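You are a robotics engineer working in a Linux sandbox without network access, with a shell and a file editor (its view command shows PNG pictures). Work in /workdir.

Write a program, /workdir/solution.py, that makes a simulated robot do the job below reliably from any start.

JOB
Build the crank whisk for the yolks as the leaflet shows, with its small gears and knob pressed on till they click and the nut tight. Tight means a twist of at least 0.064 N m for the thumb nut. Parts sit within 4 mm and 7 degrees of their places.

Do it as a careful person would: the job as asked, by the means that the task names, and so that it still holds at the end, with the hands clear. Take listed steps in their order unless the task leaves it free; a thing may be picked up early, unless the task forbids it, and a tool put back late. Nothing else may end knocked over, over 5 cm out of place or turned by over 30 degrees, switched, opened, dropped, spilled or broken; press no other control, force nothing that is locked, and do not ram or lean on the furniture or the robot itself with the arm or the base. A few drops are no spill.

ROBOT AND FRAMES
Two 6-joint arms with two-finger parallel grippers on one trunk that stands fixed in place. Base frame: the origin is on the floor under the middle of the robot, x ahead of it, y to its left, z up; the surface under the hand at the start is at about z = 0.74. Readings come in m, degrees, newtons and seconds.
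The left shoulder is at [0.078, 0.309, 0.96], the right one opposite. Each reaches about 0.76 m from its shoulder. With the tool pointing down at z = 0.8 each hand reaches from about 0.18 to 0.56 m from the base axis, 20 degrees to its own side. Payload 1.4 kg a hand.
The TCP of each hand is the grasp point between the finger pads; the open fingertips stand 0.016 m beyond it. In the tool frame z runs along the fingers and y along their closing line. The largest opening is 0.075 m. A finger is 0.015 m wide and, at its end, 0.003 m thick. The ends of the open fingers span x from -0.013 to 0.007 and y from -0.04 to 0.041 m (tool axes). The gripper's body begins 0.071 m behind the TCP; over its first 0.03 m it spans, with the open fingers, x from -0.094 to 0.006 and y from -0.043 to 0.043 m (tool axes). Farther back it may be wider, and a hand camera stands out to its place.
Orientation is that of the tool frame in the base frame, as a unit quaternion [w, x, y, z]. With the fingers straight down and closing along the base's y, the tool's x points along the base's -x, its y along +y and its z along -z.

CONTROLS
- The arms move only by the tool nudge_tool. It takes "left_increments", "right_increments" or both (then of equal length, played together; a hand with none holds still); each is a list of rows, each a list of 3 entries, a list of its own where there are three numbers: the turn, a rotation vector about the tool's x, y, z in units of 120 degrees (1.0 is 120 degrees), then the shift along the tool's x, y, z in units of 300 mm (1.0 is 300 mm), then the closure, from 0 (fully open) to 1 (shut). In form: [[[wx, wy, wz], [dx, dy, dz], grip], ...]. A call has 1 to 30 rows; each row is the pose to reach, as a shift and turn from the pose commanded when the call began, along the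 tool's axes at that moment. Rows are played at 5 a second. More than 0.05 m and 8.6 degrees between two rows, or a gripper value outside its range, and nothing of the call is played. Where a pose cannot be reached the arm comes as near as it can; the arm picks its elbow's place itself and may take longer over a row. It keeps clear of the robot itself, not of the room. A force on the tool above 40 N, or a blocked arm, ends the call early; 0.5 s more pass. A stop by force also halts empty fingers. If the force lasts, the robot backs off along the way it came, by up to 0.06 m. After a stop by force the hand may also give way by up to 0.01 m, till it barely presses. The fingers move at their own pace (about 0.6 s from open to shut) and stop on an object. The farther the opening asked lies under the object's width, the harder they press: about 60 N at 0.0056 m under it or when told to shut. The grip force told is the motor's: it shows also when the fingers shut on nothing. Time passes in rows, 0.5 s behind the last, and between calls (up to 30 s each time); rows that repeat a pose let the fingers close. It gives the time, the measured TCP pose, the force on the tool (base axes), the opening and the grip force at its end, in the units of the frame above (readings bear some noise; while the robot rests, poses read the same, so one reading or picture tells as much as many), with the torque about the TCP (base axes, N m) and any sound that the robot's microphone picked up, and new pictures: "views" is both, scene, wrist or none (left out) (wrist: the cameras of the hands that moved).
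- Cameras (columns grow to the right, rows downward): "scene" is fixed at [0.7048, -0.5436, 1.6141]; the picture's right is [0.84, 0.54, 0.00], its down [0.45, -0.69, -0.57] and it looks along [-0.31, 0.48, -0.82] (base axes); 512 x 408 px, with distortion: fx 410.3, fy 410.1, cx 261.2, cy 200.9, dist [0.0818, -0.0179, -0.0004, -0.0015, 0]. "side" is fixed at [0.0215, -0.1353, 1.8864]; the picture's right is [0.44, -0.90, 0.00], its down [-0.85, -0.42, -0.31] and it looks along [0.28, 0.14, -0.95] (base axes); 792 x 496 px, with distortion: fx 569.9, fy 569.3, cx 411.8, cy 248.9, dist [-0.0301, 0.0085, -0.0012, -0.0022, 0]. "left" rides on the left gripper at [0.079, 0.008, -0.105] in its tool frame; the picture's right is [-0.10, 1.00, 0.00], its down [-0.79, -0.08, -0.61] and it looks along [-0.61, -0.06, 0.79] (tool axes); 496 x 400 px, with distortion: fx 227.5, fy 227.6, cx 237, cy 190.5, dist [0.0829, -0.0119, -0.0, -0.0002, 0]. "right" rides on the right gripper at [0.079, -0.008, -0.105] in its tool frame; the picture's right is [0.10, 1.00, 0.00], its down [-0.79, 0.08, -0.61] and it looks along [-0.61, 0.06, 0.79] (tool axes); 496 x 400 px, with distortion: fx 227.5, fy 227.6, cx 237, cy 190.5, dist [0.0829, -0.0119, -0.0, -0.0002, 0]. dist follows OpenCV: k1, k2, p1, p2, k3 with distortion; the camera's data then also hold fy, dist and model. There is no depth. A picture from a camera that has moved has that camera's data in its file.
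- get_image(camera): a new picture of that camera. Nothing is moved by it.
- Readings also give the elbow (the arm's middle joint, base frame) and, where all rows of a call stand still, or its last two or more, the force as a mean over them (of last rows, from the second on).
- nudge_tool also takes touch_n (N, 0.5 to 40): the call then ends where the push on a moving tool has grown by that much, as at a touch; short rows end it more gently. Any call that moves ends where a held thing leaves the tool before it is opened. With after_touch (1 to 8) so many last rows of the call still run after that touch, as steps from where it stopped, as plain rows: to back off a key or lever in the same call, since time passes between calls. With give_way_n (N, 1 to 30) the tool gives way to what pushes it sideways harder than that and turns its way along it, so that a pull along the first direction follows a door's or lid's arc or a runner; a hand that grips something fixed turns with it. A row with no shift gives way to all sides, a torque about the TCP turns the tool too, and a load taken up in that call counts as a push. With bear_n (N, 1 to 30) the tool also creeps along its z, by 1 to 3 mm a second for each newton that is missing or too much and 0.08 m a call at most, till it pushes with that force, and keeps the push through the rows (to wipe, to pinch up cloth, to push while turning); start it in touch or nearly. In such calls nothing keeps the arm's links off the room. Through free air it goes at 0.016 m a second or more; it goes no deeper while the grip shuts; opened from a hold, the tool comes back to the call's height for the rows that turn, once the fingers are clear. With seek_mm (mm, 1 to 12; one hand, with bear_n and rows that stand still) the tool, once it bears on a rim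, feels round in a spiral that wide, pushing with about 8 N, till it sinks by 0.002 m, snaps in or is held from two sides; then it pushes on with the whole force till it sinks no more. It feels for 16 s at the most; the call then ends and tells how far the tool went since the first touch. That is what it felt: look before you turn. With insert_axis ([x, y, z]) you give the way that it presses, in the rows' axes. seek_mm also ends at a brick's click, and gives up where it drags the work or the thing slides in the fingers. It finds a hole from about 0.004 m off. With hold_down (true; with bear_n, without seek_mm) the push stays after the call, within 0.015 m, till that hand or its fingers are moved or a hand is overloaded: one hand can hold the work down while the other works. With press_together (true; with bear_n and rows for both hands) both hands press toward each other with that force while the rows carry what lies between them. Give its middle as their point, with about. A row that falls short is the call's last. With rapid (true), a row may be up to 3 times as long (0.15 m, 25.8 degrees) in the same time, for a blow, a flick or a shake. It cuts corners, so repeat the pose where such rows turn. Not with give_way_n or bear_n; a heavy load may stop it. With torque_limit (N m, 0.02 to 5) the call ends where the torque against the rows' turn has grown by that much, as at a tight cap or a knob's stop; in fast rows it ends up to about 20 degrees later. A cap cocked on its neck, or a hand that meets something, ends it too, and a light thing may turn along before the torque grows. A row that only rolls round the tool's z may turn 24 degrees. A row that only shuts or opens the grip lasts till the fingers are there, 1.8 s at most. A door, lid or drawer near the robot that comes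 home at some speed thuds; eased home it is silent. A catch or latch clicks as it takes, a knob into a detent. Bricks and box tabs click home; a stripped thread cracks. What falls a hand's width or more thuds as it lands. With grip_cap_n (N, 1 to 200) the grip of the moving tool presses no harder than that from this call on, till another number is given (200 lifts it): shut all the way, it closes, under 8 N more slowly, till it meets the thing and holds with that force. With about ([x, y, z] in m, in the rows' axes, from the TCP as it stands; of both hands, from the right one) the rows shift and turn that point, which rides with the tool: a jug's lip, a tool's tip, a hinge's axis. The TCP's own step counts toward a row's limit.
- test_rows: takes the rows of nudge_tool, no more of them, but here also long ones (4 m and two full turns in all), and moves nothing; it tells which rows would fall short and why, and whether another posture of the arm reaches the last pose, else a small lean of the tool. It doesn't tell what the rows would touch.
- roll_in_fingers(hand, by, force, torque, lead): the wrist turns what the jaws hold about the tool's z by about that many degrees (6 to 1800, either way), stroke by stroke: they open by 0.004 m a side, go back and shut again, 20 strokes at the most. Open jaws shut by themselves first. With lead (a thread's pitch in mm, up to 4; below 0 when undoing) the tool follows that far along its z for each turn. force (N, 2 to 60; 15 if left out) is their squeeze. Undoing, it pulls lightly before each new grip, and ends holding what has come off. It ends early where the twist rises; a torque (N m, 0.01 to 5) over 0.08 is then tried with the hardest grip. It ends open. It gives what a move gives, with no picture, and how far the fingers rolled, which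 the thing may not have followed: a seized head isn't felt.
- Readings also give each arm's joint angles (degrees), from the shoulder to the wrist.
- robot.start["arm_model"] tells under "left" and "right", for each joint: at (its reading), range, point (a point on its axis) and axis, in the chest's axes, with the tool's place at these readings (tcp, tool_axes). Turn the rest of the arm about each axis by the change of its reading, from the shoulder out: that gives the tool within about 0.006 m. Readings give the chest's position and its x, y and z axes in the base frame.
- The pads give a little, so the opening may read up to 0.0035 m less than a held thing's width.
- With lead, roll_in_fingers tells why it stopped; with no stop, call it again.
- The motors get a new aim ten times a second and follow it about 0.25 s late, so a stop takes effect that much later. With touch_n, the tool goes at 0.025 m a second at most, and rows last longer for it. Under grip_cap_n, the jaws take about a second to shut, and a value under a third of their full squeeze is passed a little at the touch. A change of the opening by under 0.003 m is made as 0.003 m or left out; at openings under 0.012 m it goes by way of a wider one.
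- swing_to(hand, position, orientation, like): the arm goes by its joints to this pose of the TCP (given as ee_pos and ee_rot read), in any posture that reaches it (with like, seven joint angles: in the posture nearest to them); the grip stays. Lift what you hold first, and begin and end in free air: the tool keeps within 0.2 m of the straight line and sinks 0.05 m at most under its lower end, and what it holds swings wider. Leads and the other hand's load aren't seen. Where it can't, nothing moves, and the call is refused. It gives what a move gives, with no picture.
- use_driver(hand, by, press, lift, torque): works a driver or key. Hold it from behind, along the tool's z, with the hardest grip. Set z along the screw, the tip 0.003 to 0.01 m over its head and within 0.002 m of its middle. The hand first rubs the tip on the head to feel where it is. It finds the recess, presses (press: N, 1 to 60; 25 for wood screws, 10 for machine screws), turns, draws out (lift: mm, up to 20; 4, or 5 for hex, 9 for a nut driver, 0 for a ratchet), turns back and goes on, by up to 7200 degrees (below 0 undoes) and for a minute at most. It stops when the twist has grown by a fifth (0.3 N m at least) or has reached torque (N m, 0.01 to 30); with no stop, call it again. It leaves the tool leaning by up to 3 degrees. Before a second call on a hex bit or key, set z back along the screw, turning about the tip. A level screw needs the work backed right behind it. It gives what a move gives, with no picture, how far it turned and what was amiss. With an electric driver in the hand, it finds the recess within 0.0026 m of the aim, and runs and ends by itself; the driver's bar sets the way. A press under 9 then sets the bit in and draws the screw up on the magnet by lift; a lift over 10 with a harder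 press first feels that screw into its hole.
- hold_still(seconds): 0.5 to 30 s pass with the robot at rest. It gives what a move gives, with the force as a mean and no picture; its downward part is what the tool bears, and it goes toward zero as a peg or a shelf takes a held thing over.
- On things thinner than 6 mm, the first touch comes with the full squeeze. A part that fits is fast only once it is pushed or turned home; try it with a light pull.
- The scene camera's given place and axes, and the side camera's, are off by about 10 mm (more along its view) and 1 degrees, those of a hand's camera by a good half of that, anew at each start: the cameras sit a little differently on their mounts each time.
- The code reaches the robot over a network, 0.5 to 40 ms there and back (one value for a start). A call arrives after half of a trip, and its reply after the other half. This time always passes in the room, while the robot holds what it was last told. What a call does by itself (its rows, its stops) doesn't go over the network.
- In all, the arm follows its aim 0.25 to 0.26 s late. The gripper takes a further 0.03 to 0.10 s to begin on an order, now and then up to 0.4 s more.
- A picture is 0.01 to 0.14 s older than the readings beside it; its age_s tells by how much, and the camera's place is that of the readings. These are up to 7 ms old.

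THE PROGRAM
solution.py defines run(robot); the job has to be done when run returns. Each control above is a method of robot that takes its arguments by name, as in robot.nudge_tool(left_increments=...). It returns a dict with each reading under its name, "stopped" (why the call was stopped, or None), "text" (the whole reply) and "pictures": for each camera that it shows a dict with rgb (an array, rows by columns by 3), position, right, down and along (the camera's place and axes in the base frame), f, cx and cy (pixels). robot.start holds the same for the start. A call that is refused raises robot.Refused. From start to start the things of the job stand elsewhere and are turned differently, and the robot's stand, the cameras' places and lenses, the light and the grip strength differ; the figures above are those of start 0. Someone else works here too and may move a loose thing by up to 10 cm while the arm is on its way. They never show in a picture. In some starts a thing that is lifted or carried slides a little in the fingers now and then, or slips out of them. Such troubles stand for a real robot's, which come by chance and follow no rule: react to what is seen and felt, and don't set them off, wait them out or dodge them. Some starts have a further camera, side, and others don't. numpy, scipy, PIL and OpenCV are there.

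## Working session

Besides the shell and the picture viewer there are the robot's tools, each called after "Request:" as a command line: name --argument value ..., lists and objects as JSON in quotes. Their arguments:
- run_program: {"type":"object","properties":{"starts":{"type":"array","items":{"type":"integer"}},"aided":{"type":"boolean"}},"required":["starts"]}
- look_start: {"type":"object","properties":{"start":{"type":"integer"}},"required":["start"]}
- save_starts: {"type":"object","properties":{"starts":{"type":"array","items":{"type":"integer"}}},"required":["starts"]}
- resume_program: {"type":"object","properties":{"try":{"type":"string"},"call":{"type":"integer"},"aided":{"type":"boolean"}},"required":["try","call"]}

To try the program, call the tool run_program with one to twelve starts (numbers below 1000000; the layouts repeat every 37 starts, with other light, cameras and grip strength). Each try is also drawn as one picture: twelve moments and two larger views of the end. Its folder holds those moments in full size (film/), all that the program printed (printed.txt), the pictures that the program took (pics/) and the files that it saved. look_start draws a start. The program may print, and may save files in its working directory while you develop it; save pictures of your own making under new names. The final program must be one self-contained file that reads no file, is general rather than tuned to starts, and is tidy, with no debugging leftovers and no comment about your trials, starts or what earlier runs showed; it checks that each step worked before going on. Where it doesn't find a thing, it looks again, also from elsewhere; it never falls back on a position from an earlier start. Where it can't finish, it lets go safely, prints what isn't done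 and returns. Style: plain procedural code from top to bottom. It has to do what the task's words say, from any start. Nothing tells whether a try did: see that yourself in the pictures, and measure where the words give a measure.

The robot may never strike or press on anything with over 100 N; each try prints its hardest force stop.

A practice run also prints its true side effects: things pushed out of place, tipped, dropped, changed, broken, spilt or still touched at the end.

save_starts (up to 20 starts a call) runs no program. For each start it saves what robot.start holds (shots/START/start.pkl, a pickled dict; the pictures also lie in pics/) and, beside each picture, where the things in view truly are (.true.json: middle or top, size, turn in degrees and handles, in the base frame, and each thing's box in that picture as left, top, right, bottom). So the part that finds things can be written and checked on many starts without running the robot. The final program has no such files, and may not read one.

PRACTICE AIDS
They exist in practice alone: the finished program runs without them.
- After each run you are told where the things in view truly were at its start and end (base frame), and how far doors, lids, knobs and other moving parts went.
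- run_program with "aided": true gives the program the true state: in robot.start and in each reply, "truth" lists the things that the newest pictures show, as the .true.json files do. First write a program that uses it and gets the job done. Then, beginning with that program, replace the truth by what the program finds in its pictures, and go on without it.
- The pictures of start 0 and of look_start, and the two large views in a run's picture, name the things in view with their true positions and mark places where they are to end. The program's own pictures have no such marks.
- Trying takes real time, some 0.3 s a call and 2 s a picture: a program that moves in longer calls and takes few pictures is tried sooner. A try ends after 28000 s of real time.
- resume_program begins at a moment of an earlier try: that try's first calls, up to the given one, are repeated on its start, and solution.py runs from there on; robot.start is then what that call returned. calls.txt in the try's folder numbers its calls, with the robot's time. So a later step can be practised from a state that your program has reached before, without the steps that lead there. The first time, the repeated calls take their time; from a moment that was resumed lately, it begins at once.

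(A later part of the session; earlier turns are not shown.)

```bash
cd /workdir && python3 - <<'E'
import pickle,json,glob
import numpy as np
from collections import defaultdict
T=defaultdict(list)
for i in range(37):
    seen={}
    for f in glob.glob(f'shots/{i}/pics/*.true.json'):
        for t in json.load(open(f))['things']:
            seen[(t['name'],tuple(t['centre']))]=t
    for t in seen.values(): T[t['name']].append((i,t))
for n in ['beating bowl','gear lid','wire beater','gear board','beater board']:
    print(n, len(T[n]))
    for i,t in T[n]:
        print('  ',i,t['centre'],t['size'],t['yaw'],t['tilt'],t['foot_top_z'],t.get('handles',''))
print(T.keys())
E
```

```text
beating bowl 37
   0 [0.359, 0.053, 0.784] [0.141, 0.141, 0.088] -85.0 0 [0.74, 0.828] 
   1 [0.448, 0.18, 0.784] [0.141, 0.141, 0.088] -90.0 0 [0.74, 0.828] 
   2 [0.38, 0.249, 0.784] [0.141, 0.141, 0.088] -83.0 0 [0.74, 0.828] 
   3 [0.548, 0.13, 0.784] [0.141, 0.141, 0.088] -90.0 0 [0.74, 0.828] 
   4 [0.436, 0.098, 0.784] [0.141, 0.141, 0.088] -75.0 0 [0.74, 0.828] 
   5 [0.481, 0.041, 0.784] [0.141, 0.141, 0.088] -101.0 0 [0.74, 0.828] 
   6 [0.513, 0.207, 0.784] [0.141, 0.141, 0.088] -86.0 0 [0.74, 0.828] 
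   7 [0.483, -0.008, 0.784] [0.141, 0.141, 0.088] -95.0 0 [0.74, 0.828] 
   8 [0.505, 0.143, 0.784] [0.141, 0.141, 0.088] -87.0 0 [0.74, 0.828] 
   9 [0.38, 0.153, 0.784] [0.141, 0.141, 0.088] -95.0 0 [0.74, 0.828] 
   10 [0.42, 0.216, 0.784] [0.141, 0.141, 0.088] -63.0 0 [0.74, 0.828] 
   11 [0.445, 0.106, 0.784] [0.141, 0.141, 0.088] -88.0 0 [0.74, 0.828] 
   12 [0.545, 0.137, 0.784] [0.141, 0.141, 0.088] -95.0 0 [0.74, 0.828] 
   13 [0.381, 0.185, 0.784] [0.141, 0.141, 0.088] -84.0 0 [0.74, 0.828] 
   14 [0.455, 0.175, 0.784] [0.141, 0.141, 0.088] -86.0 0 [0.74, 0.828] 
   15 [0.506, 0.217, 0.784] [0.141, 0.141, 0.088] -65.0 0 [0.74, 0.828] 
   16 [0.516, 0.1, 0.784] [0.141, 0.141, 0.088] -98.0 0 [0.74, 0.828] 
   17 [0.359, 0.158, 0.784] [0.141, 0.141, 0.088] -96.0 0 [0.74, 0.828] 
   18 [0.554, 0.251, 0.784] [0.141, 0.141, 0.088] -96.0 0 [0.74, 0.828] 
   19 [0.522, 0.11, 0.784] [0.141, 0.141, 0.088] -91.0 0 [0.74, 0.828] 
   20 [0.448, 0.08, 0.784] [0.141, 0.141, 0.088] -90.0 0 [0.74, 0.828] 
   21 [0.435, 0.151, 0.784] [0.141, 0.141, 0.088] -87.0 0 [0.74, 0.828] 
   22 [0.529, 0.097, 0.784] [0.141, 0.141, 0.088] -93.0 0 [0.74, 0.828] 
   23 [0.392, 0.131, 0.784] [0.141, 0.141, 0.088] -77.0 0 [0.74, 0.828] 
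   24 [0.487, 0.081, 0.784] [0.141, 0.141, 0.088] -97.0 0 [0.74, 0.828] 
   25 [0.486, 0.111, 0.784] [0.141, 0.141, 0.088] -76.0 0 [0.74, 0.828] 
   26 [0.534, 0.166, 0.784] [0.141, 0.141, 0.088] -95.0 0 [0.74, 0.828] 
   27 [0.498, 0.23, 0.784] [0.141, 0.141, 0.088] -90.0 0 [0.74, 0.828] 
   28 [0.393, 0.127, 0.784] [0.141, 0.141, 0.088] -90.0 0 [0.74, 0.828] 
   29 [0.525, 0.205, 0.784] [0.141, 0.141, 0.088] -92.0 0 [0.74, 0.828] 
   30 [0.519, 0.16, 0.784] [0.141, 0.141, 0.088] -72.0 0 [0.74, 0.828] 
   31 [0.478, 0.156, 0.784] [0.141, 0.141, 0.088] -91.0 0 [0.74, 0.828] 
   32 [0.498, 0.23, 0.784] [0.141, 0.141, 0.088] -90.0 0 [0.74, 0.828] 
   33 [0.456, 0.094, 0.784] [0.141, 0.141, 0.088] -95.0 0 [0.74, 0.828] 
   34 [0.464, 0.206, 0.784] [0.141, 0.141, 0.088] -88.0 0 [0.74, 0.828] 
   35 [0.405, 0.069, 0.784] [0.141, 0.141, 0.088] -97.0 0 [0.74, 0.828] 
   36 [0.423, 0.2, 0.784] [0.141, 0.141, 0.088] -106.0 0 [0.74, 0.828] 
gear lid 37
   0 [0.435, 0.416, 0.789] [0.202, 0.149, 0.079] -136.0 0 [0.75, 0.829] [[0.49, 0.468, 0.768]]
   1 [0.464, 0.582, 0.789] [0.202, 0.149, 0.079] -121.0 0 [0.75, 0.829] [[0.502, 0.647, 0.768]]
   2 [0.487, 0.565, 0.789] [0.202, 0.149, 0.079] -20.0 0 [0.75, 0.829] [[0.417, 0.591, 0.768]]
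   3 [0.625, 0.431, 0.789] [0.202, 0.149, 0.079] -61.0 0 [0.75, 0.829] [[0.588, 0.496, 0.768]]
   4 [0.538, 0.434, 0.789] [0.202, 0.149, 0.079] -172.0 0 [0.75, 0.829] [[0.613, 0.444, 0.768]]
   5 [0.554, 0.358, 0.789] [0.202, 0.149, 0.079] -169.0 0 [0.75, 0.829] [[0.628, 0.372, 0.768]]
   6 [0.701, 0.558, 0.789] [0.202, 0.149, 0.079] 12.0 0 [0.75, 0.829] [[0.628, 0.542, 0.768]]
   7 [0.545, 0.395, 0.789] [0.202, 0.149, 0.079] -99.0 0 [0.75, 0.829] [[0.557, 0.47, 0.768]]
   8 [0.583, 0.418, 0.789] [0.202, 0.149, 0.079] 116.0 0 [0.75, 0.829] [[0.616, 0.35, 0.768]]
   9 [0.482, 0.504, 0.789] [0.202, 0.149, 0.079] -89.0 0 [0.75, 0.829] [[0.481, 0.579, 0.768]]
   10 [0.489, 0.546, 0.789] [0.202, 0.149, 0.079] -106.0 0 [0.75, 0.829] [[0.51, 0.618, 0.768]]
   11 [0.583, 0.463, 0.789] [0.202, 0.149, 0.079] 157.0 0 [0.75, 0.829] [[0.652, 0.434, 0.768]]
   12 [0.647, 0.348, 0.789] [0.202, 0.149, 0.079] 12.0 0 [0.75, 0.829] [[0.573, 0.332, 0.768]]
   13 [0.545, 0.52, 0.789] [0.202, 0.149, 0.079] 97.0 0 [0.75, 0.829] [[0.554, 0.445, 0.768]]
   14 [0.513, 0.404, 0.789] [0.202, 0.149, 0.079] 102.0 0 [0.75, 0.829] [[0.528, 0.331, 0.768]]
   15 [0.589, 0.474, 0.789] [0.202, 0.149, 0.079] 180.0 0 [0.75, 0.829] [[0.664, 0.473, 0.768]]
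   16 [0.605, 0.428, 0.789] [0.202, 0.149, 0.079] 118.0 0 [0.75, 0.829] [[0.641, 0.362, 0.768]]
   17 [0.473, 0.477, 0.789] [0.202, 0.149, 0.079] -79.0 0 [0.75, 0.829] [[0.458, 0.551, 0.768]]
   18 [0.648, 0.508, 0.789] [0.202, 0.149, 0.079] -101.0 0 [0.75, 0.829] [[0.663, 0.582, 0.768]]
   19 [0.58, 0.373, 0.789] [0.202, 0.149, 0.079] 24.0 0 [0.75, 0.829] [[0.511, 0.343, 0.768]]
   20 [0.561, 0.424, 0.789] [0.202, 0.149, 0.079] -36.0 0 [0.75, 0.829] [[0.5, 0.468, 0.768]]
   21 [0.409, 0.562, 0.789] [0.202, 0.149, 0.079] -4.0 0 [0.75, 0.829] [[0.334, 0.567, 0.768]]
   22 [0.555, 0.467, 0.789] [0.202, 0.149, 0.079] -26.0 0 [0.75, 0.829] [[0.487, 0.5, 0.768]]
   23 [0.46, 0.497, 0.789] [0.202, 0.149, 0.079] -175.0 0 [0.75, 0.829] [[0.535, 0.504, 0.768]]
   24 [0.57, 0.46, 0.789] [0.202, 0.149, 0.079] -73.0 0 [0.75, 0.829] [[0.548, 0.532, 0.768]]
   25 [0.543, 0.51, 0.789] [0.202, 0.149, 0.079] -52.0 0 [0.75, 0.829] [[0.497, 0.569, 0.768]]
   26 [0.614, 0.487, 0.789] [0.202, 0.149, 0.079] -29.0 0 [0.75, 0.829] [[0.549, 0.523, 0.768]]
   27 [0.585, 0.519, 0.789] [0.202, 0.149, 0.079] -88.0 0 [0.75, 0.829] [[0.583, 0.595, 0.768]]
   28 [0.464, 0.529, 0.789] [0.202, 0.149, 0.079] -95.0 0 [0.75, 0.829] [[0.471, 0.604, 0.768]]
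   29 [0.635, 0.525, 0.789] [0.202, 0.149, 0.079] -150.0 0 [0.75, 0.829] [[0.7, 0.563, 0.768]]
   30 [0.581, 0.385, 0.789] [0.202, 0.149, 0.079] 180.0 0 [0.75, 0.829] [[0.656, 0.385, 0.768]]
   31 [0.586, 0.446, 0.789] [0.202, 0.149, 0.079] 169.0 0 [0.75, 0.829] [[0.66, 0.431, 0.768]]
   32 [0.545, 0.6, 0.789] [0.202, 0.149, 0.079] 154.0 0 [0.75, 0.829] [[0.612, 0.568, 0.768]]
   33 [0.54, 0.384, 0.789] [0.202, 0.149, 0.079] 175.0 0 [0.75, 0.829] [[0.615, 0.378, 0.768]]
   34 [0.557, 0.433, 0.789] [0.202, 0.149, 0.079] 91.0 0 [0.75, 0.829] [[0.559, 0.358, 0.768]]
   35 [0.521, 0.391, 0.789] [0.202, 0.149, 0.079] 97.0 0 [0.75, 0.829] [[0.53, 0.316, 0.768]]
   36 [0.421, 0.421, 0.789] [0.202, 0.149, 0.079] -15.0 0 [0.75, 0.829] [[0.348, 0.44, 0.768]]
wire beater 74
   0 [0.257, 0.521, 0.755] [0.04, 0.035, 0.098] -172.0 105 [0.717, 0.792] 
   0 [0.485, 0.121, 0.755] [0.04, 0.035, 0.098] 7.0 105 [0.726, 0.784] 
   1 [0.385, 0.33, 0.763] [0.04, 0.035, 0.098] -52.0 116 [0.726, 0.8] 
   1 [0.498, 0.318, 0.755] [0.04, 0.035, 0.098] 114.0 105 [0.726, 0.784] 
   2 [0.351, 0.387, 0.76] [0.04, 0.035, 0.098] -16.0 111 [0.725, 0.795] 
   2 [0.582, 0.29, 0.755] [0.04, 0.035, 0.098] 112.0 105 [0.726, 0.784] 
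   3 [0.402, 0.479, 0.756] [0.04, 0.035, 0.098] 70.0 94 [0.736, 0.776] 
   3 [0.41, 0.073, 0.755] [0.04, 0.035, 0.098] -133.0 105 [0.726, 0.784] 
   4 [0.541, 0.296, 0.765] [0.04, 0.035, 0.098] -163.0 105 [0.736, 0.794] 
   4 [0.237, 0.436, 0.755] [0.04, 0.035, 0.098] 160.0 105 [0.726, 0.784] 
   5 [0.361, 0.343, 0.765] [0.04, 0.035, 0.098] 75.0 105 [0.736, 0.794] 
   5 [0.273, 0.039, 0.754] [0.04, 0.035, 0.098] -134.0 108 [0.723, 0.786] 
   6 [0.509, 0.427, 0.765] [0.04, 0.035, 0.098] 178.0 105 [0.736, 0.794] 
   6 [0.502, 0.338, 0.755] [0.04, 0.035, 0.098] 86.0 105 [0.726, 0.784] 
   7 [0.621, 0.197, 0.756] [0.04, 0.035, 0.098] -162.0 94 [0.736, 0.776] 
   7 [0.376, -0.02, 0.755] [0.04, 0.035, 0.098] 24.0 105 [0.726, 0.784] 
   8 [0.396, 0.214, 0.755] [0.04, 0.035, 0.098] 27.0 105 [0.726, 0.784] 
   8 [0.348, 0.29, 0.755] [0.04, 0.035, 0.098] -71.0 105 [0.726, 0.784] 
   9 [0.349, 0.297, 0.756] [0.04, 0.035, 0.098] 11.0 106 [0.722, 0.79] 
   9 [0.501, 0.333, 0.765] [0.04, 0.035, 0.098] 96.0 106 [0.734, 0.795] 
   10 [0.258, 0.471, 0.755] [0.04, 0.035, 0.098] -27.0 105 [0.717, 0.792] 
   10 [0.242, 0.152, 0.755] [0.04, 0.035, 0.098] -30.0 105 [0.726, 0.784] 
   11 [0.342, 0.281, 0.756] [0.04, 0.035, 0.098] 109.0 94 [0.736, 0.776] 
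   11 [0.409, 0.508, 0.756] [0.04, 0.035, 0.098] 26.0 94 [0.736, 0.776] 
   12 [0.421, 0.5, 0.755] [0.04, 0.035, 0.098] -75.0 105 [0.717, 0.792] 
   12 [0.389, 0.285, 0.755] [0.04, 0.035, 0.098] 95.0 105 [0.726, 0.784] 
   13 [0.268, 0.399, 0.756] [0.04, 0.035, 0.098] 53.0 94 [0.736, 0.776] 
   13 [0.469, 0.346, 0.765] [0.04, 0.035, 0.098] -172.0 105 [0.736, 0.794] 
   14 [0.298, 0.554, 0.756] [0.04, 0.035, 0.098] 98.0 94 [0.736, 0.776] 
   14 [0.417, 0.657, 0.755] [0.04, 0.035, 0.098] 121.0 105 [0.726, 0.784] 
   15 [0.547, 0.686, 0.756] [0.04, 0.035, 0.098] -84.0 94 [0.727, 0.785] 
   15 [0.343, 0.178, 0.755] [0.04, 0.035, 0.098] 98.0 105 [0.726, 0.784] 
   16 [0.366, 0.222, 0.755] [0.04, 0.035, 0.098] -23.0 105 [0.726, 0.784] 
   16 [0.642, 0.035, 0.755] [0.04, 0.035, 0.098] 116.0 105 [0.726, 0.784] 
   17 [0.47, 0.292, 0.755] [0.04, 0.035, 0.098] -95.0 105 [0.726, 0.784] 
   17 [0.269, 0.4, 0.764] [0.04, 0.035, 0.098] -106.0 112 [0.729, 0.798] 
   18 [0.408, 0.305, 0.755] [0.04, 0.035, 0.098] 140.0 105 [0.726, 0.784] 
   18 [0.443, 0.604, 0.758] [0.04, 0.035, 0.098] -98.0 109 [0.725, 0.791] 
   19 [0.358, 0.329, 0.755] [0.04, 0.035, 0.098] -175.0 105 [0.726, 0.784] 
   19 [0.439, 0.255, 0.755] [0.04, 0.035, 0.098] -40.0 105 [0.726, 0.784] 
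   20 [0.299, 0.396, 0.755] [0.04, 0.035, 0.098] -5.0 105 [0.717, 0.792] 
   20 [0.283, 0.022, 0.754] [0.04, 0.035, 0.098] -88.0 108 [0.723, 0.786] 
   21 [0.366, 0.33, 0.756] [0.04, 0.035, 0.098] -180.0 92 [0.738, 0.775] 
   21 [0.206, 0.13, 0.752] [0.04, 0.035, 0.098] -80.0 125 [0.709, 0.794] 
   22 [0.347, 0.275, 0.758] [0.04, 0.035, 0.098] 120.0 85 [0.737, 0.78] 
   22 [0.54, 0.23, 0.757] [0.04, 0.035, 0.098] -31.0 107 [0.72, 0.793] 
   23 [0.332, 0.245, 0.755] [0.04, 0.035, 0.098] 80.0 105 [0.726, 0.784] 
   23 [0.607, 0.186, 0.755] [0.04, 0.035, 0.098] -119.0 105 [0.726, 0.784] 
   24 [0.352, 0.085, 0.755] [0.04, 0.035, 0.098] 77.0 105 [0.726, 0.784] 
   24 [0.401, 0.332, 0.756] [0.04, 0.035, 0.098] 52.0 94 [0.727, 0.785] 
   25 [0.288, 0.444, 0.755] [0.04, 0.035, 0.098] 73.0 104 [0.726, 0.784] 
   25 [0.292, 0.233, 0.755] [0.04, 0.035, 0.098] -169.0 105 [0.726, 0.784] 
   26 [0.484, 0.321, 0.765] [0.04, 0.035, 0.098] -172.0 105 [0.736, 0.794] 
   26 [0.705, 0.216, 0.756] [0.04, 0.035, 0.098] 58.0 96 [0.733, 0.778] 
   27 [0.608, 0.3, 0.755] [0.04, 0.035, 0.098] -11.0 105 [0.726, 0.784] 
   27 [0.348, 0.225, 0.755] [0.04, 0.035, 0.098] 97.0 105 [0.726, 0.784] 
   28 [0.543, 0.336, 0.763] [0.04, 0.035, 0.098] 69.0 116 [0.726, 0.8] 
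   28 [0.523, 0.176, 0.755] [0.04, 0.035, 0.098] -33.0 105 [0.726, 0.784] 
   29 [0.376, 0.484, 0.756] [0.04, 0.035, 0.098] 91.0 94 [0.736, 0.776] 
   29 [0.333, 0.284, 0.755] [0.04, 0.035, 0.098] 123.0 105 [0.726, 0.784] 
   30 [0.345, 0.287, 0.755] [0.04, 0.035, 0.098] 77.0 105 [0.726, 0.784] 
   30 [0.344, 0.16, 0.755] [0.04, 0.035, 0.098] -162.0 105 [0.726, 0.784] 
   31 [0.554, 0.267, 0.755] [0.04, 0.035, 0.098] 36.0 105 [0.726, 0.784] 
   31 [0.341, 0.05, 0.755] [0.04, 0.035, 0.098] -9.0 105 [0.726, 0.784] 
   32 [0.373, 0.291, 0.755] [0.04, 0.035, 0.098] -90.0 105 [0.726, 0.784] 
   32 [0.498, 0.369, 0.765] [0.04, 0.035, 0.098] -87.0 105 [0.736, 0.794] 
   33 [0.293, 0.135, 0.755] [0.04, 0.035, 0.098] -84.0 105 [0.726, 0.784] 
   33 [0.326, 0.496, 0.756] [0.04, 0.035, 0.098] 45.0 94 [0.736, 0.776] 
   34 [0.434, 0.564, 0.763] [0.04, 0.035, 0.098] -170.0 116 [0.726, 0.8] 
   34 [0.308, 0.546, 0.755] [0.04, 0.035, 0.098] 178.0 105 [0.726, 0.784] 
   35 [0.381, 0.191, 0.755] [0.04, 0.035, 0.098] -89.0 105 [0.726, 0.784] 
   35 [0.349, 0.463, 0.765] [0.04, 0.035, 0.098] -49.0 105 [0.736, 0.794] 
   36 [0.226, 0.405, 0.755] [0.04, 0.035, 0.098] 13.0 105 [0.717, 0.792] 
   36 [0.535, 0.547, 0.765] [0.04, 0.035, 0.098] -151.0 105 [0.736, 0.794] 
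gear board 27
   0 [0.384, -0.239, 0.745] [0.27, 0.31, 0.01] -94.0 0 [0.74, 0.75] 
   1 [0.478, -0.132, 0.745] [0.27, 0.31, 0.01] -100.0 0 [0.74, 0.75] 
   2 [0.432, -0.03, 0.745] [0.27, 0.31, 0.01] -87.0 0 [0.74, 0.75] 
   3 [0.583, -0.17, 0.745] [0.27, 0.31, 0.01] -89.0 0 [0.74, 0.75] 
   4 [0.388, -0.171, 0.745] [0.27, 0.31, 0.01] -92.0 0 [0.74, 0.75] 
   5 [0.444, -0.272, 0.745] [0.27, 0.31, 0.01] -81.0 0 [0.74, 0.75] 
   6 [0.568, -0.05, 0.745] [0.27, 0.31, 0.01] -90.0 0 [0.74, 0.75] 
   7 [0.511, -0.251, 0.745] [0.27, 0.31, 0.01] -87.0 0 [0.74, 0.75] 
   9 [0.413, -0.146, 0.745] [0.27, 0.31, 0.01] -91.0 0 [0.74, 0.75] 
   10 [0.439, -0.116, 0.745] [0.27, 0.31, 0.01] -92.0 0 [0.74, 0.75] 
   11 [0.487, -0.149, 0.745] [0.27, 0.31, 0.01] -101.0 0 [0.74, 0.75] 
   13 [0.418, -0.1, 0.745] [0.27, 0.31, 0.01] -90.0 0 [0.74, 0.75] 
   14 [0.44, -0.065, 0.745] [0.27, 0.31, 0.01] -88.0 0 [0.74, 0.75] 
   16 [0.518, -0.2, 0.745] [0.27, 0.31, 0.01] -90.0 0 [0.74, 0.75] 
   17 [0.428, -0.126, 0.745] [0.27, 0.31, 0.01] -86.0 0 [0.74, 0.75] 
   20 [0.496, -0.216, 0.745] [0.27, 0.31, 0.01] -89.0 0 [0.74, 0.75] 
   21 [0.423, -0.126, 0.745] [0.27, 0.31, 0.01] -96.0 0 [0.74, 0.75] 
   22 [0.523, -0.193, 0.745] [0.27, 0.31, 0.01] -95.0 0 [0.74, 0.75] 
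   23 [0.43, -0.176, 0.745] [0.27, 0.31, 0.01] -85.0 0 [0.74, 0.75] 
   24 [0.532, -0.186, 0.745] [0.27, 0.31, 0.01] -101.0 0 [0.74, 0.75] 
   25 [0.496, -0.179, 0.745] [0.27, 0.31, 0.01] -93.0 0 [0.74, 0.75] 
   28 [0.426, -0.179, 0.745] [0.27, 0.31, 0.01] -83.0 0 [0.74, 0.75] 
   29 [0.534, -0.077, 0.745] [0.27, 0.31, 0.01] -87.0 0 [0.74, 0.75] 
   32 [0.518, -0.05, 0.745] [0.27, 0.31, 0.01] -90.0 0 [0.74, 0.75] 
   34 [0.47, -0.11, 0.745] [0.27, 0.31, 0.01] -92.0 0 [0.74, 0.75] 
   35 [0.418, -0.2, 0.745] [0.27, 0.31, 0.01] -90.0 0 [0.74, 0.75] 
   36 [0.418, -0.05, 0.745] [0.27, 0.31, 0.01] -90.0 0 [0.74, 0.75] 
beater board 29
   0 [0.348, 0.352, 0.753] [0.25, 0.29, 0.026] -94.0 0 [0.74, 0.766] 
   1 [0.482, 0.467, 0.753] [0.25, 0.29, 0.026] -71.0 0 [0.74, 0.766] 
   2 [0.426, 0.524, 0.753] [0.25, 0.29, 0.026] -97.0 0 [0.74, 0.766] 
   3 [0.552, 0.397, 0.753] [0.25, 0.29, 0.026] -107.0 0 [0.74, 0.766] 
   4 [0.442, 0.355, 0.753] [0.25, 0.29, 0.026] -84.0 0 [0.74, 0.766] 
   5 [0.451, 0.305, 0.753] [0.25, 0.29, 0.026] -106.0 0 [0.74, 0.766] 
   7 [0.523, 0.33, 0.753] [0.25, 0.29, 0.026] -87.0 0 [0.74, 0.766] 
   8 [0.522, 0.424, 0.753] [0.25, 0.29, 0.026] -87.0 0 [0.74, 0.766] 
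   9 [0.412, 0.442, 0.753] [0.25, 0.29, 0.026] -101.0 0 [0.74, 0.766] 
   10 [0.433, 0.476, 0.753] [0.25, 0.29, 0.026] -91.0 0 [0.74, 0.766] 
   11 [0.503, 0.377, 0.753] [0.25, 0.29, 0.026] -84.0 0 [0.74, 0.766] 
   12 [0.592, 0.379, 0.753] [0.25, 0.29, 0.026] -85.0 0 [0.74, 0.766] 
   13 [0.443, 0.461, 0.753] [0.25, 0.29, 0.026] -89.0 0 [0.74, 0.766] 
   14 [0.482, 0.477, 0.753] [0.25, 0.29, 0.026] -90.0 0 [0.74, 0.766] 
   15 [0.529, 0.549, 0.753] [0.25, 0.29, 0.026] -100.0 0 [0.74, 0.766] 
   17 [0.39, 0.482, 0.753] [0.25, 0.29, 0.026] -91.0 0 [0.74, 0.766] 
   20 [0.494, 0.354, 0.753] [0.25, 0.29, 0.026] -86.0 0 [0.74, 0.766] 
   23 [0.39, 0.434, 0.753] [0.25, 0.29, 0.026] -85.0 0 [0.74, 0.766] 
   25 [0.48, 0.435, 0.753] [0.25, 0.29, 0.026] -95.0 0 [0.74, 0.766] 
   26 [0.497, 0.432, 0.753] [0.25, 0.29, 0.026] -92.0 0 [0.74, 0.766] 
   27 [0.535, 0.516, 0.753] [0.25, 0.29, 0.026] -88.0 0 [0.74, 0.766] 
   28 [0.409, 0.45, 0.753] [0.25, 0.29, 0.026] -87.0 0 [0.74, 0.766] 
   29 [0.546, 0.464, 0.753] [0.25, 0.29, 0.026] -86.0 0 [0.74, 0.766] 
   30 [0.552, 0.483, 0.753] [0.25, 0.29, 0.026] -99.0 0 [0.74, 0.766] 
   31 [0.514, 0.435, 0.753] [0.25, 0.29, 0.026] -91.0 0 [0.74, 0.766] 
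   33 [0.485, 0.39, 0.753] [0.25, 0.29, 0.026] -105.0 0 [0.74, 0.766] 
   34 [0.463, 0.432, 0.753] [0.25, 0.29, 0.026] -95.0 0 [0.74, 0.766] 
   35 [0.428, 0.37, 0.753] [0.25, 0.29, 0.026] -84.0 0 [0.74, 0.766] 
   36 [0.4, 0.538, 0.753] [0.25, 0.29, 0.026] -101.0 0 [0.74, 0.766] 
dict_keys(['beating bowl', 'wire beater', 'gear lid', 'drive gear', 'gear cover', 'crank arm', 'small gear', 'thumb nut', 'crank knob', 'beater board', 'gear board', 'whisk leaflet'])
```

```bash
cd /workdir && python3 - <<'E'
import pickle,json,glob
import numpy as np
from collections import defaultdict
T=defaultdict(list)
for i in range(37):
    seen={}
    for f in glob.glob(f'shots/{i}/pics/*.true.json'):
        for t in json.load(open(f))['things']:
            seen[(t['name'],tuple(t['centre']))]=t
    for t in seen.values(): T[t['name']].append((i,t))
for n in ['drive gear','gear cover','crank arm','small gear','thumb nut','crank knob','whisk leaflet']:
    print(n, len(T[n]), T[n][0][1]['size'])
    print(' | '.join(f"{i}:{t['centre'][0]:.2f},{t['centre'][1]:.2f},{t['centre'][2]:.3f} t{t['tilt']}"+(f" y{t['yaw']:.0f}" if n=='whisk leaflet' else '') for i,t in T[n]))
E
```

```text
drive gear 37 [0.067, 0.067, 0.052]
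0:0.56,-0.35,0.771 t10 | 1:0.58,-0.23,0.776 t0 | 2:0.46,-0.23,0.766 t0 | 3:0.50,-0.32,0.773 t15 | 4:0.52,-0.38,0.766 t0 | 5:0.62,-0.39,0.773 t16 | 6:0.51,-0.21,0.771 t10 | 7:0.62,-0.41,0.771 t10 | 8:0.47,-0.05,0.776 t0 | 9:0.42,-0.21,0.776 t0 | 10:0.53,-0.27,0.772 t13 | 11:0.57,-0.28,0.776 t0 | 12:0.49,0.00,0.772 t12 | 13:0.54,-0.18,0.776 t0 | 14:0.54,-0.22,0.772 t12 | 15:0.46,-0.12,0.776 t0 | 16:0.47,-0.18,0.776 t0 | 17:0.53,-0.26,0.774 t16 | 18:0.46,-0.25,0.772 t13 | 19:0.40,-0.32,0.772 t13 | 20:0.67,-0.32,0.772 t13 | 21:0.55,-0.27,0.776 t0 | 22:0.68,-0.36,0.772 t12 | 23:0.55,-0.24,0.776 t0 | 24:0.45,-0.33,0.772 t13 | 25:0.58,-0.36,0.766 t0 | 26:0.65,-0.23,0.776 t0 | 27:0.49,-0.20,0.772 t11 | 28:0.58,-0.29,0.776 t0 | 29:0.58,-0.25,0.766 t0 | 30:0.66,-0.17,0.776 t0 | 31:0.62,-0.28,0.776 t0 | 32:0.43,-0.20,0.772 t13 | 33:0.51,-0.28,0.776 t0 | 34:0.53,-0.27,0.772 t13 | 35:0.28,-0.27,0.776 t0 | 36:0.28,-0.10,0.776 t0
gear cover 37 [0.135, 0.135, 0.035]
0:0.33,-0.27,0.767 t0 | 1:0.33,-0.14,0.767 t0 | 2:0.50,0.03,0.767 t0 | 3:0.67,-0.06,0.767 t0 | 4:0.50,-0.08,0.767 t8 | 5:0.56,-0.21,0.767 t0 | 6:0.58,-0.00,0.767 t0 | 7:0.62,-0.18,0.767 t0 | 8:0.62,-0.05,0.767 t0 | 9:0.55,-0.04,0.765 t6 | 10:0.53,-0.02,0.767 t0 | 11:0.59,-0.13,0.767 t0 | 12:0.73,-0.20,0.767 t9 | 13:0.49,-0.04,0.767 t0 | 14:0.53,-0.07,0.767 t0 | 15:0.61,-0.02,0.767 t0 | 16:0.64,-0.10,0.766 t7 | 17:0.53,-0.02,0.767 t8 | 18:0.68,-0.18,0.766 t7 | 19:0.63,-0.06,0.766 t8 | 20:0.35,-0.17,0.767 t0 | 21:0.47,-0.07,0.767 t0 | 22:0.60,-0.14,0.767 t0 | 23:0.54,-0.07,0.767 t8 | 24:0.54,-0.12,0.767 t0 | 25:0.57,-0.20,0.767 t0 | 26:0.62,-0.11,0.767 t0 | 27:0.61,0.02,0.767 t0 | 28:0.50,-0.09,0.767 t0 | 29:0.63,0.01,0.767 t0 | 30:0.52,-0.04,0.767 t0 | 31:0.61,-0.09,0.767 t0 | 32:0.62,0.04,0.767 t0 | 33:0.50,-0.10,0.767 t0 |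 34:0.58,0.00,0.766 t7 | 35:0.42,-0.12,0.767 t0 | 36:0.53,-0.20,0.764 t6
crank arm 37 [0.08, 0.03, 0.02]
0:0.23,-0.05,0.750 t0 | 1:0.60,0.23,0.750 t0 | 2:0.44,0.12,0.750 t0 | 3:0.67,0.12,0.750 t0 | 4:0.26,0.08,0.750 t0 | 5:0.28,-0.31,0.757 t20 | 6:0.68,0.13,0.750 t0 | 7:0.35,-0.18,0.760 t0 | 8:0.33,0.08,0.750 t0 | 9:0.35,-0.04,0.760 t0 | 10:0.41,-0.04,0.760 t0 | 11:0.29,0.16,0.750 t0 | 12:0.55,-0.21,0.760 t0 | 13:0.38,-0.04,0.760 t0 | 14:0.32,-0.15,0.760 t0 | 15:0.53,-0.23,0.750 t0 | 16:0.58,-0.37,0.750 t0 | 17:0.39,-0.01,0.760 t0 | 18:0.42,0.14,0.750 t0 | 19:0.39,-0.07,0.760 t0 | 20:0.57,-0.00,0.750 t0 | 21:0.27,-0.08,0.758 t27 | 22:0.45,-0.06,0.760 t0 | 23:0.25,-0.13,0.757 t10 | 24:0.65,0.04,0.750 t0 | 25:0.29,0.13,0.750 t0 | 26:0.47,0.00,0.757 t11 | 27:0.38,-0.20,0.756 t9 | 28:0.24,0.15,0.750 t0 | 29:0.36,0.12,0.750 t0 | 30:0.34,-0.08,0.750 t0 | 31:0.46,-0.09,0.760 t0 | 32:0.67,-0.13,0.760 t0 | 33:0.64,-0.30,0.750 t0 | 34:0.58,0.15,0.750 t0 | 35:0.25,-0.02,0.750 t0 | 36:0.23,0.01,0.750 t0
small gear 74 [0.023, 0.023, 0.016]
0:0.44,-0.14,0.758 t0 | 0:0.32,-0.16,0.758 t0 | 1:0.42,0.00,0.758 t0 | 1:0.35,0.23,0.748 t0 | 2:0.34,0.12,0.748 t0 | 2:0.34,-0.22,0.750 t117 | 3:0.53,0.01,0.748 t0 | 3:0.47,-0.04,0.758 t0 | 4:0.24,-0.27,0.758 t0 | 4:0.41,-0.26,0.758 t0 | 5:0.54,-0.11,0.748 t0 | 5:0.31,-0.05,0.748 t0 | 6:0.43,-0.16,0.758 t0 | 6:0.39,0.03,0.748 t0 | 7:0.66,-0.07,0.748 t0 | 7:0.34,-0.37,0.750 t117 | 8:0.32,-0.20,0.748 t0 | 8:0.51,-0.25,0.748 t0 | 9:0.55,0.07,0.748 t0 | 9:0.23,-0.22,0.748 t0 | 10:0.23,0.08,0.748 t0 | 10:0.28,0.06,0.748 t0 | 11:0.30,0.08,0.748 t0 | 11:0.38,-0.22,0.758 t0 | 12:0.38,-0.17,0.748 t0 | 12:0.37,0.20,0.748 t0 | 13:0.34,0.07,0.748 t0 | 13:0.49,-0.27,0.748 t0 | 14:0.34,0.19,0.748 t0 | 14:0.31,0.02,0.758 t0 | 15:0.61,-0.19,0.758 t0 | 15:0.32,0.12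,0.748 t0 | 16:0.31,0.07,0.748 t0 | 16:0.33,-0.20,0.748 t0 | 17:0.22,0.01,0.748 t0 | 17:0.23,0.06,0.748 t0 | 18:0.68,-0.03,0.758 t0 | 18:0.51,-0.02,0.758 t0 | 19:0.70,-0.24,0.750 t117 | 19:0.32,0.01,0.748 t0 | 20:0.42,-0.02,0.748 t0 | 20:0.29,-0.32,0.748 t0 | 21:0.30,0.02,0.758 t0 | 21:0.29,0.17,0.748 t0 | 22:0.34,0.06,0.748 t0 | 22:0.32,-0.31,0.748 t0 | 23:0.27,-0.06,0.758 t0 | 23:0.36,-0.06,0.758 t0 | 24:0.35,0.01,0.748 t0 | 24:0.53,-0.28,0.758 t0 | 25:0.27,-0.24,0.748 t0 | 25:0.56,-0.04,0.752 t37 | 26:0.46,-0.25,0.758 t0 | 26:0.35,0.06,0.748 t0 | 27:0.44,0.33,0.748 t0 | 27:0.55,-0.23,0.748 t0 | 28:0.48,-0.25,0.758 t0 | 28:0.38,-0.34,0.748 t0 | 29:0.34,-0.21,0.748 t0 | 29:0.49,-0.04,0.758 t0 | 30:0.41,-0.19,0.758 t0 | 30:0.40,-0.02,0.758 t0 | 31:0.31,-0.08,0.748 t0 | 31:0.50,-0.29,0.758 t0 | 32:0.40,0.23,0.748 t0 | 32:0.39,0.13,0.748 t0 | 33:0.64,-0.02,0.748 t0 | 33:0.55,-0.38,0.748 t0 | 34:0.37,-0.06,0.758 t0 | 34:0.28,-0.00,0.748 t0 | 35:0.42,-0.38,0.748 t0 | 35:0.28,-0.13,0.758 t0 | 36:0.56,0.13,0.748 t0 | 36:0.27,0.10,0.748 t0
thumb nut 37 [0.027, 0.027, 0.015]
0:0.36,-0.38,0.754 t36 | 1:0.41,0.07,0.747 t0 | 2:0.31,-0.01,0.757 t0 | 3:0.51,-0.15,0.757 t0 | 4:0.31,-0.31,0.753 t31 | 5:0.34,-0.41,0.757 t0 | 6:0.60,-0.24,0.747 t0 | 7:0.53,-0.44,0.747 t0 | 8:0.63,0.07,0.747 t0 | 9:0.52,-0.27,0.757 t0 | 10:0.35,-0.13,0.757 t0 | 11:0.31,-0.18,0.747 t0 | 12:0.51,-0.13,0.757 t0 | 13:0.44,-0.26,0.747 t0 | 14:0.37,0.06,0.757 t0 | 15:0.67,-0.24,0.747 t0 | 16:0.43,-0.31,0.757 t0 | 17:0.56,-0.18,0.757 t0 | 18:0.45,-0.05,0.757 t0 | 19:0.50,-0.28,0.757 t0 | 20:0.47,-0.28,0.757 t0 | 21:0.34,-0.12,0.757 t0 | 22:0.47,-0.27,0.757 t0 | 23:0.25,0.02,0.747 t0 | 24:0.32,-0.31,0.747 t0 | 25:0.28,-0.20,0.747 t0 | 26:0.60,-0.33,0.747 t0 | 27:0.32,0.02,0.747 t0 | 28:0.32,-0.35,0.747 t0 | 29:0.48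,-0.20,0.757 t0 | 30:0.37,0.09,0.747 t0 | 31:0.43,-0.28,0.757 t0 | 32:0.58,-0.23,0.747 t0 | 33:0.37,-0.19,0.757 t0 | 34:0.32,-0.14,0.757 t0 | 35:0.53,-0.37,0.747 t0 | 36:0.38,-0.21,0.747 t0
crank knob 37 [0.025, 0.025, 0.038]
0:0.38,-0.03,0.752 t82 | 1:0.56,-0.03,0.762 t82 | 2:0.30,-0.13,0.762 t82 | 3:0.71,-0.41,0.752 t80 | 4:0.25,-0.05,0.762 t82 | 5:0.39,-0.33,0.762 t82 | 6:0.68,-0.12,0.762 t82 | 7:0.33,-0.31,0.752 t82 | 8:0.40,0.08,0.752 t82 | 9:0.34,-0.28,0.762 t82 | 10:0.36,-0.20,0.762 t82 | 11:0.45,-0.10,0.762 t82 | 12:0.62,-0.26,0.762 t82 | 13:0.31,-0.18,0.762 t82 | 14:0.34,0.13,0.752 t82 | 15:0.47,0.08,0.752 t82 | 16:0.36,0.01,0.752 t82 | 17:0.21,-0.21,0.752 t82 | 18:0.52,0.13,0.752 t82 | 19:0.67,-0.31,0.752 t82 | 20:0.47,-0.03,0.752 t82 | 21:0.44,-0.29,0.752 t82 | 22:0.34,-0.12,0.752 t82 | 23:0.40,-0.39,0.752 t82 | 24:0.66,-0.18,0.762 t80 | 25:0.37,-0.07,0.762 t82 | 26:0.33,-0.18,0.752 t82 | 27:0.45,-0.10,0.762 t82 | 28:0.28,0.05,0.752 t82 | 29:0.63,-0.09,0.762 t82 | 30:0.47,-0.24,0.762 t82 | 31:0.36,0.01,0.752 t82 | 32:0.44,0.13,0.752 t80 | 33:0.36,-0.33,0.762 t82 | 34:0.64,-0.24,0.752 t82 | 35:0.36,-0.30,0.762 t82 | 36:0.39,0.05,0.762 t82
whisk leaflet 1 [0.42, 0.193, 0.265]
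35:0.72,0.10,0.873 t0 y-91
```

Request:
look_start --start 1

```text
time_s: 0.0
left_ee_pos: [0.2938, 0.2625, 0.9807]
left_ee_rot: [0.0, 0.0, 1.0, -0.003]
left_force: [-0.1, -0.2, -1.1]
left_wrist_torque: [-0.02, -0.01, -0.01]
left_finger_gap: 0.075
left_finger_force: 0.1
left_joint angles: [7.5, 1.7, 0.0, 102.7, 75.5, 89.6, 7.5]
left_elbow: [0.0879, 0.2962, 1.2239]
right_ee_pos: [0.2955, -0.4094, 0.9787]
right_ee_rot: [0.0, 0.002, 1.0, -0.007]
right_force: [0.2, -0.2, 0.1]
right_wrist_torque: [-0.02, -0.03, 0.0]
right_finger_gap: 0.075
right_finger_force: 0.1
right_joint angles: [-21.0, 5.8, 0.0, 98.8, 75.1, 90.7, -20.8]
right_elbow: [0.104, -0.3171, 1.223]
chest position: [-0.0, -0.0002, 0.9601]
chest axes: [[1.0, 0.0004, 0.0], [-0.0004, 1.0, 0.0], [0.0, 0.0, 1.0]]
pictures: runs/003_start1/pics/000_scene.png, runs/003_start1/pics/000_right.png, runs/003_start1/pics/000_left.png, runs/003_start1/pics/000_side.png
```

```bash
cd /workdir && cat > solution.py <<'E'
import numpy as np, pickle, os, time, sys
from scipy.spatial.transform import Rotation as Rot
def qR(q): return Rot.from_quat([q[1],q[2],q[3],q[0]]).as_matrix()
def Rq(R):
    q=Rot.from_matrix(R).as_quat(); return [float(q[3]),float(q[0]),float(q[1]),float(q[2])]
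DOWN=np.diag([-1.,1,-1])
def ori(yaw,pitch=0,roll=0):
    return Rot.from_euler('ZYX',[yaw,-pitch,roll],degrees=True).as_matrix()@DOWN
def run(robot):
    print(os.getcwd(), os.listdir('.'), os.cpu_count(), [m for m in dir(robot) if not m.startswith('_')])
    print(robot.start.keys())
    print(robot.start['truth'])
    cmd={h:[np.array(robot.start[h+'_ee_pos']),qR(robot.start[h+'_ee_rot'])] for h in('left','right')}
    log=[]
    def go(h,p,R,g=0,views='wrist',**kw):
        p0,R0=cmd[h]; d=R0.T@(np.array(p)-p0); w=Rot.from_matrix(R0.T@R).as_rotvec(degrees=True)
        n=int(max(2,np.ceil(np.linalg.norm(d)/0.03),np.ceil(np.linalg.norm(w)/7)))
        rows=[[list(w*k/n/120),list(d*k/n/0.3),g] for k in range(1,n+1)]
        rows.append(rows[-1])
        t=time.time()
        r=robot.nudge_tool(**{h+'_increments':rows},views=views,**kw)
        cmd[h]=[np.array(p),R]
        e=np.array(r[h+'_ee_pos'])-p; ew=Rot.from_matrix(qR(r[h+'_ee_rot'])@R.T).as_rotvec(degrees=True)
        print(h,np.round(p,3),'err',np.round(e*1000,1),np.round(ew,1),r['stopped'],r[h+'_force'],'real',round(time.time()-t,1))
        log.append(r)
        return r
    r=go('left',[0.35,0.25,0.95],ori(-20,20)); print(r['text']); print(r.keys())
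    r=go('left',[0.50,0.15,0.95],ori(-20,20))
    r=go('left',[0.56,0.12,0.93],ori(-20,0))
    print(r['text'])
    r=go('left',[0.40,0.2,0.95],ori(-20,0))
    r=go('left',[0.37,0.08,0.88],ori(-30,0))
    r=go('left',[0.37,0.08,0.88],ori(-30,-20))
    r=go('left',[0.40,0.2,0.95],ori(-20,0))
    r=go('left',[0.49,0.12,0.80],ori(0,0))
    r=go('left',[0.49,0.12,0.80],ori(-90,0))
    r=go('left',[0.40,0.2,0.95],ori(-20,0))
    r=go('left',[0.43,0.41,0.86],ori(20,0))
    r=go('left',[0.42,0.41,0.84],ori(20,-25))
    r=go('left',[0.30,0.40,0.82],ori(20,0))
    r=go('left',[0.27,0.52,0.79],ori(20,0))
    r=go('left',[0.30,0.40,0.95],ori(20,0))
    r=go('right',[0.33,-0.27,0.82],ori(0,0))
    r=go('right',[0.33,-0.16,0.79],ori(0,0))
    r=go('right',[0.36,-0.38,0.79],ori(0,0))
    r=go('right',[0.53,-0.35,0.82],ori(0,10))
    r=go('right',[0.38,-0.03,0.86],ori(40,0))
    r=go('right',[0.37,-0.05,0.80],ori(-30,0))
    r=go('right',[0.24,-0.05,0.79],ori(40,0))
    r=go('right',[0.3,-0.2,0.95],ori(0,0),g=1)
    print(r['text'])
    print(robot.test_rows(right_increments=[[[0,0,0],[-2,0,0],0]]))
    pickle.dump(log,open('log.pkl','wb'))
E
```

```text
(no output)
```

Request:
run_program --starts '[0]' --aided true

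```text
start 0: the program ran to its end; ended at 49 s after 24 calls; force stops 0; side effects: whisk bowl is still touched; picture: runs/004_start0/film.png
truly, at the start (base frame, m): beating bowl middle [0.359, 0.053, 0.784], turned -85.0 degrees; wire beater middle [0.257, 0.521, 0.755], turned -172.0 degrees; wire beater middle [0.485, 0.121, 0.755], turned 7.0 degrees; gear lid middle [0.435, 0.416, 0.789], turned -136.0 degrees; drive gear middle [0.558, -0.351, 0.771], turned 93.0 degrees; gear cover middle [0.332, -0.27, 0.767], turned 175.0 degrees; crank arm middle [0.227, -0.049, 0.75], turned 41.0 degrees; small gear middle [0.444, -0.137, 0.758], turned -70.0 degrees; small gear middle [0.322, -0.158, 0.758], turned 130.0 degrees; thumb nut middle [0.356, -0.38, 0.754], turned 8.0 degrees; crank knob middle [0.384, -0.028, 0.752], turned -107.0 degrees; beater board middle [0.348, 0.352, 0.753], turned -94.0 degrees; gear board middle [0.384, -0.239, 0.745], turned -94.0 degrees
truly, at the end (base frame, m): beating bowl middle [0.31, -0.149, 0.914], turned -110.0 degrees; wire beater middle [0.257, 0.521, 0.755], turned -172.0 degrees; wire beater middle [0.485, 0.121, 0.755], turned 7.0 degrees; gear lid middle [0.403, 0.423, 0.789], turned -150.0 degrees; drive gear middle [0.558, -0.351, 0.771], turned 93.0 degrees; gear cover middle [0.335, -0.324, 0.767], turned 169.0 degrees; crank arm middle [0.198, -0.104, 0.75], turned 5.0 degrees; small gear middle [0.444, -0.137, 0.758], turned -70.0 degrees; small gear middle [0.322, -0.158, 0.758], turned 130.0 degrees; thumb nut middle [0.359, -0.4, 0.747], turned 21.0 degrees; crank knob middle [0.381, -0.045, 0.752], turned -97.0 degrees; gear board middle [0.384, -0.239, 0.745], turned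 -94.0 degrees; beater board middle [0.347, 0.353, 0.753], turned -94.0 degrees
elbow: [0.113, -0.2811, 1.221]
right joints allow a turn about the tool's z of: [100.0, -140.0]
chest position: [0.0, 0.0001, 0.9599]
chest axes: [[1.0, 0.0, 0.0], [0.0, 1.0, 0.0], [0.0, 0.0, 1.0]]
stops so far: 1
{'stopped': None, 'text': 'right hand would fall short: row 1 (row 1: joint 4 at its end (1 is at the shoulder); short by 0.432 m and 0.0 degrees; no clear posture reaches the last pose from here)', 'right hand would fall short': 'row 1 (row 1: joint 4 at its end (1 is at the shoulder); short by 0.432 m and 0.0 degrees; no clear posture reaches the last pose from here)', 'truth': [{'name': 'beating bowl', 'centre': [0.31, -0.149, 0.914], 'size': [0.141, 0.141, 0.088], 'yaw': -110.0, 'tilt': 11, 'foot_top_z': [0.855, 0.973]}, {'name': 'wire beater', 'centre': [0.257, 0.521, 0.755], 'size': [0.04, 0.035, 0.098], 'yaw': -172.0, 'tilt': 105, 'foot_top_z': [0.717, 0.792]}, {'name': 'wire beater', 'centre': [0.485, 0.121, 0.755], 'size': [0.04, 0.035, 0.098], 'yaw': 7.0, 'tilt': 105, 'foot_top_z': [0.726, 0.784]}, {'name': 'gear lid', 'centre': [0.403, 0.423, 0.789], 'size': [0.202, 0.149, 0.079], 'yaw': -150.0, 'tilt': 0, 'foot_top_z': [0.75, 0.829], 'handles': [[0.468, 0.46, 0.768]]}, {'name': 'drive gear', 'centre': [0.558, -0.351, 0.771], 'size': [0.067, 0.067, 0.052], 'yaw': 93.0, 'tilt': 10, 'foot_top_z': [0.739, 0.803]}, {'name': 'gear cover', 'centre': [0.335, -0.324, 0.767], 'size': [0.135, 0.135, 0.035], 'yaw': 169.0, 'tilt': 0, 'foot_top_z': [0.75, 0.785]}, {'name': 'crank arm', 'centre': [0.198, -0.104, 0.75], 'size': [0.08, 0.03, 0.02], 'yaw': 5.0, 'tilt': 0, 'foot_top_z': [0.74, 0.76]}, {'name': 'small gear', 'centre': [0.444, -0.137, 0.758], 'size': [0.023, 0.023, 0.016], 'yaw':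 -70.0, 'tilt': 0, 'foot_top_z': [0.75, 0.766]}, {'name': 'small gear', 'centre': [0.322, -0.158, 0.758], 'size': [0.023, 0.023, 0.016], 'yaw': 130.0, 'tilt': 0, 'foot_top_z': [0.75, 0.766]}, {'name': 'thumb nut', 'centre': [0.359, -0.4, 0.747], 'size': [0.027, 0.027, 0.015], 'yaw': 21.0, 'tilt': 0, 'foot_top_z': [0.74, 0.755]}, {'name': 'crank knob', 'centre': [0.381, -0.045, 0.752], 'size': [0.025, 0.025, 0.038], 'yaw': -97.0, 'tilt': 82, 'foot_top_z': [0.732, 0.772]}, {'name': 'gear board', 'centre': [0.384, -0.239, 0.745], 'size': [0.27, 0.31, 0.01], 'yaw': -94.0, 'tilt': 0, 'foot_top_z': [0.74, 0.75]}, {'name': 'beater board', 'centre': [0.347, 0.353, 0.753], 'size': [0.25, 0.29, 0.026], 'yaw': -94.0, 'tilt': 0, 'foot_top_z': [0.74, 0.766]}], 'pictures': {}}
```

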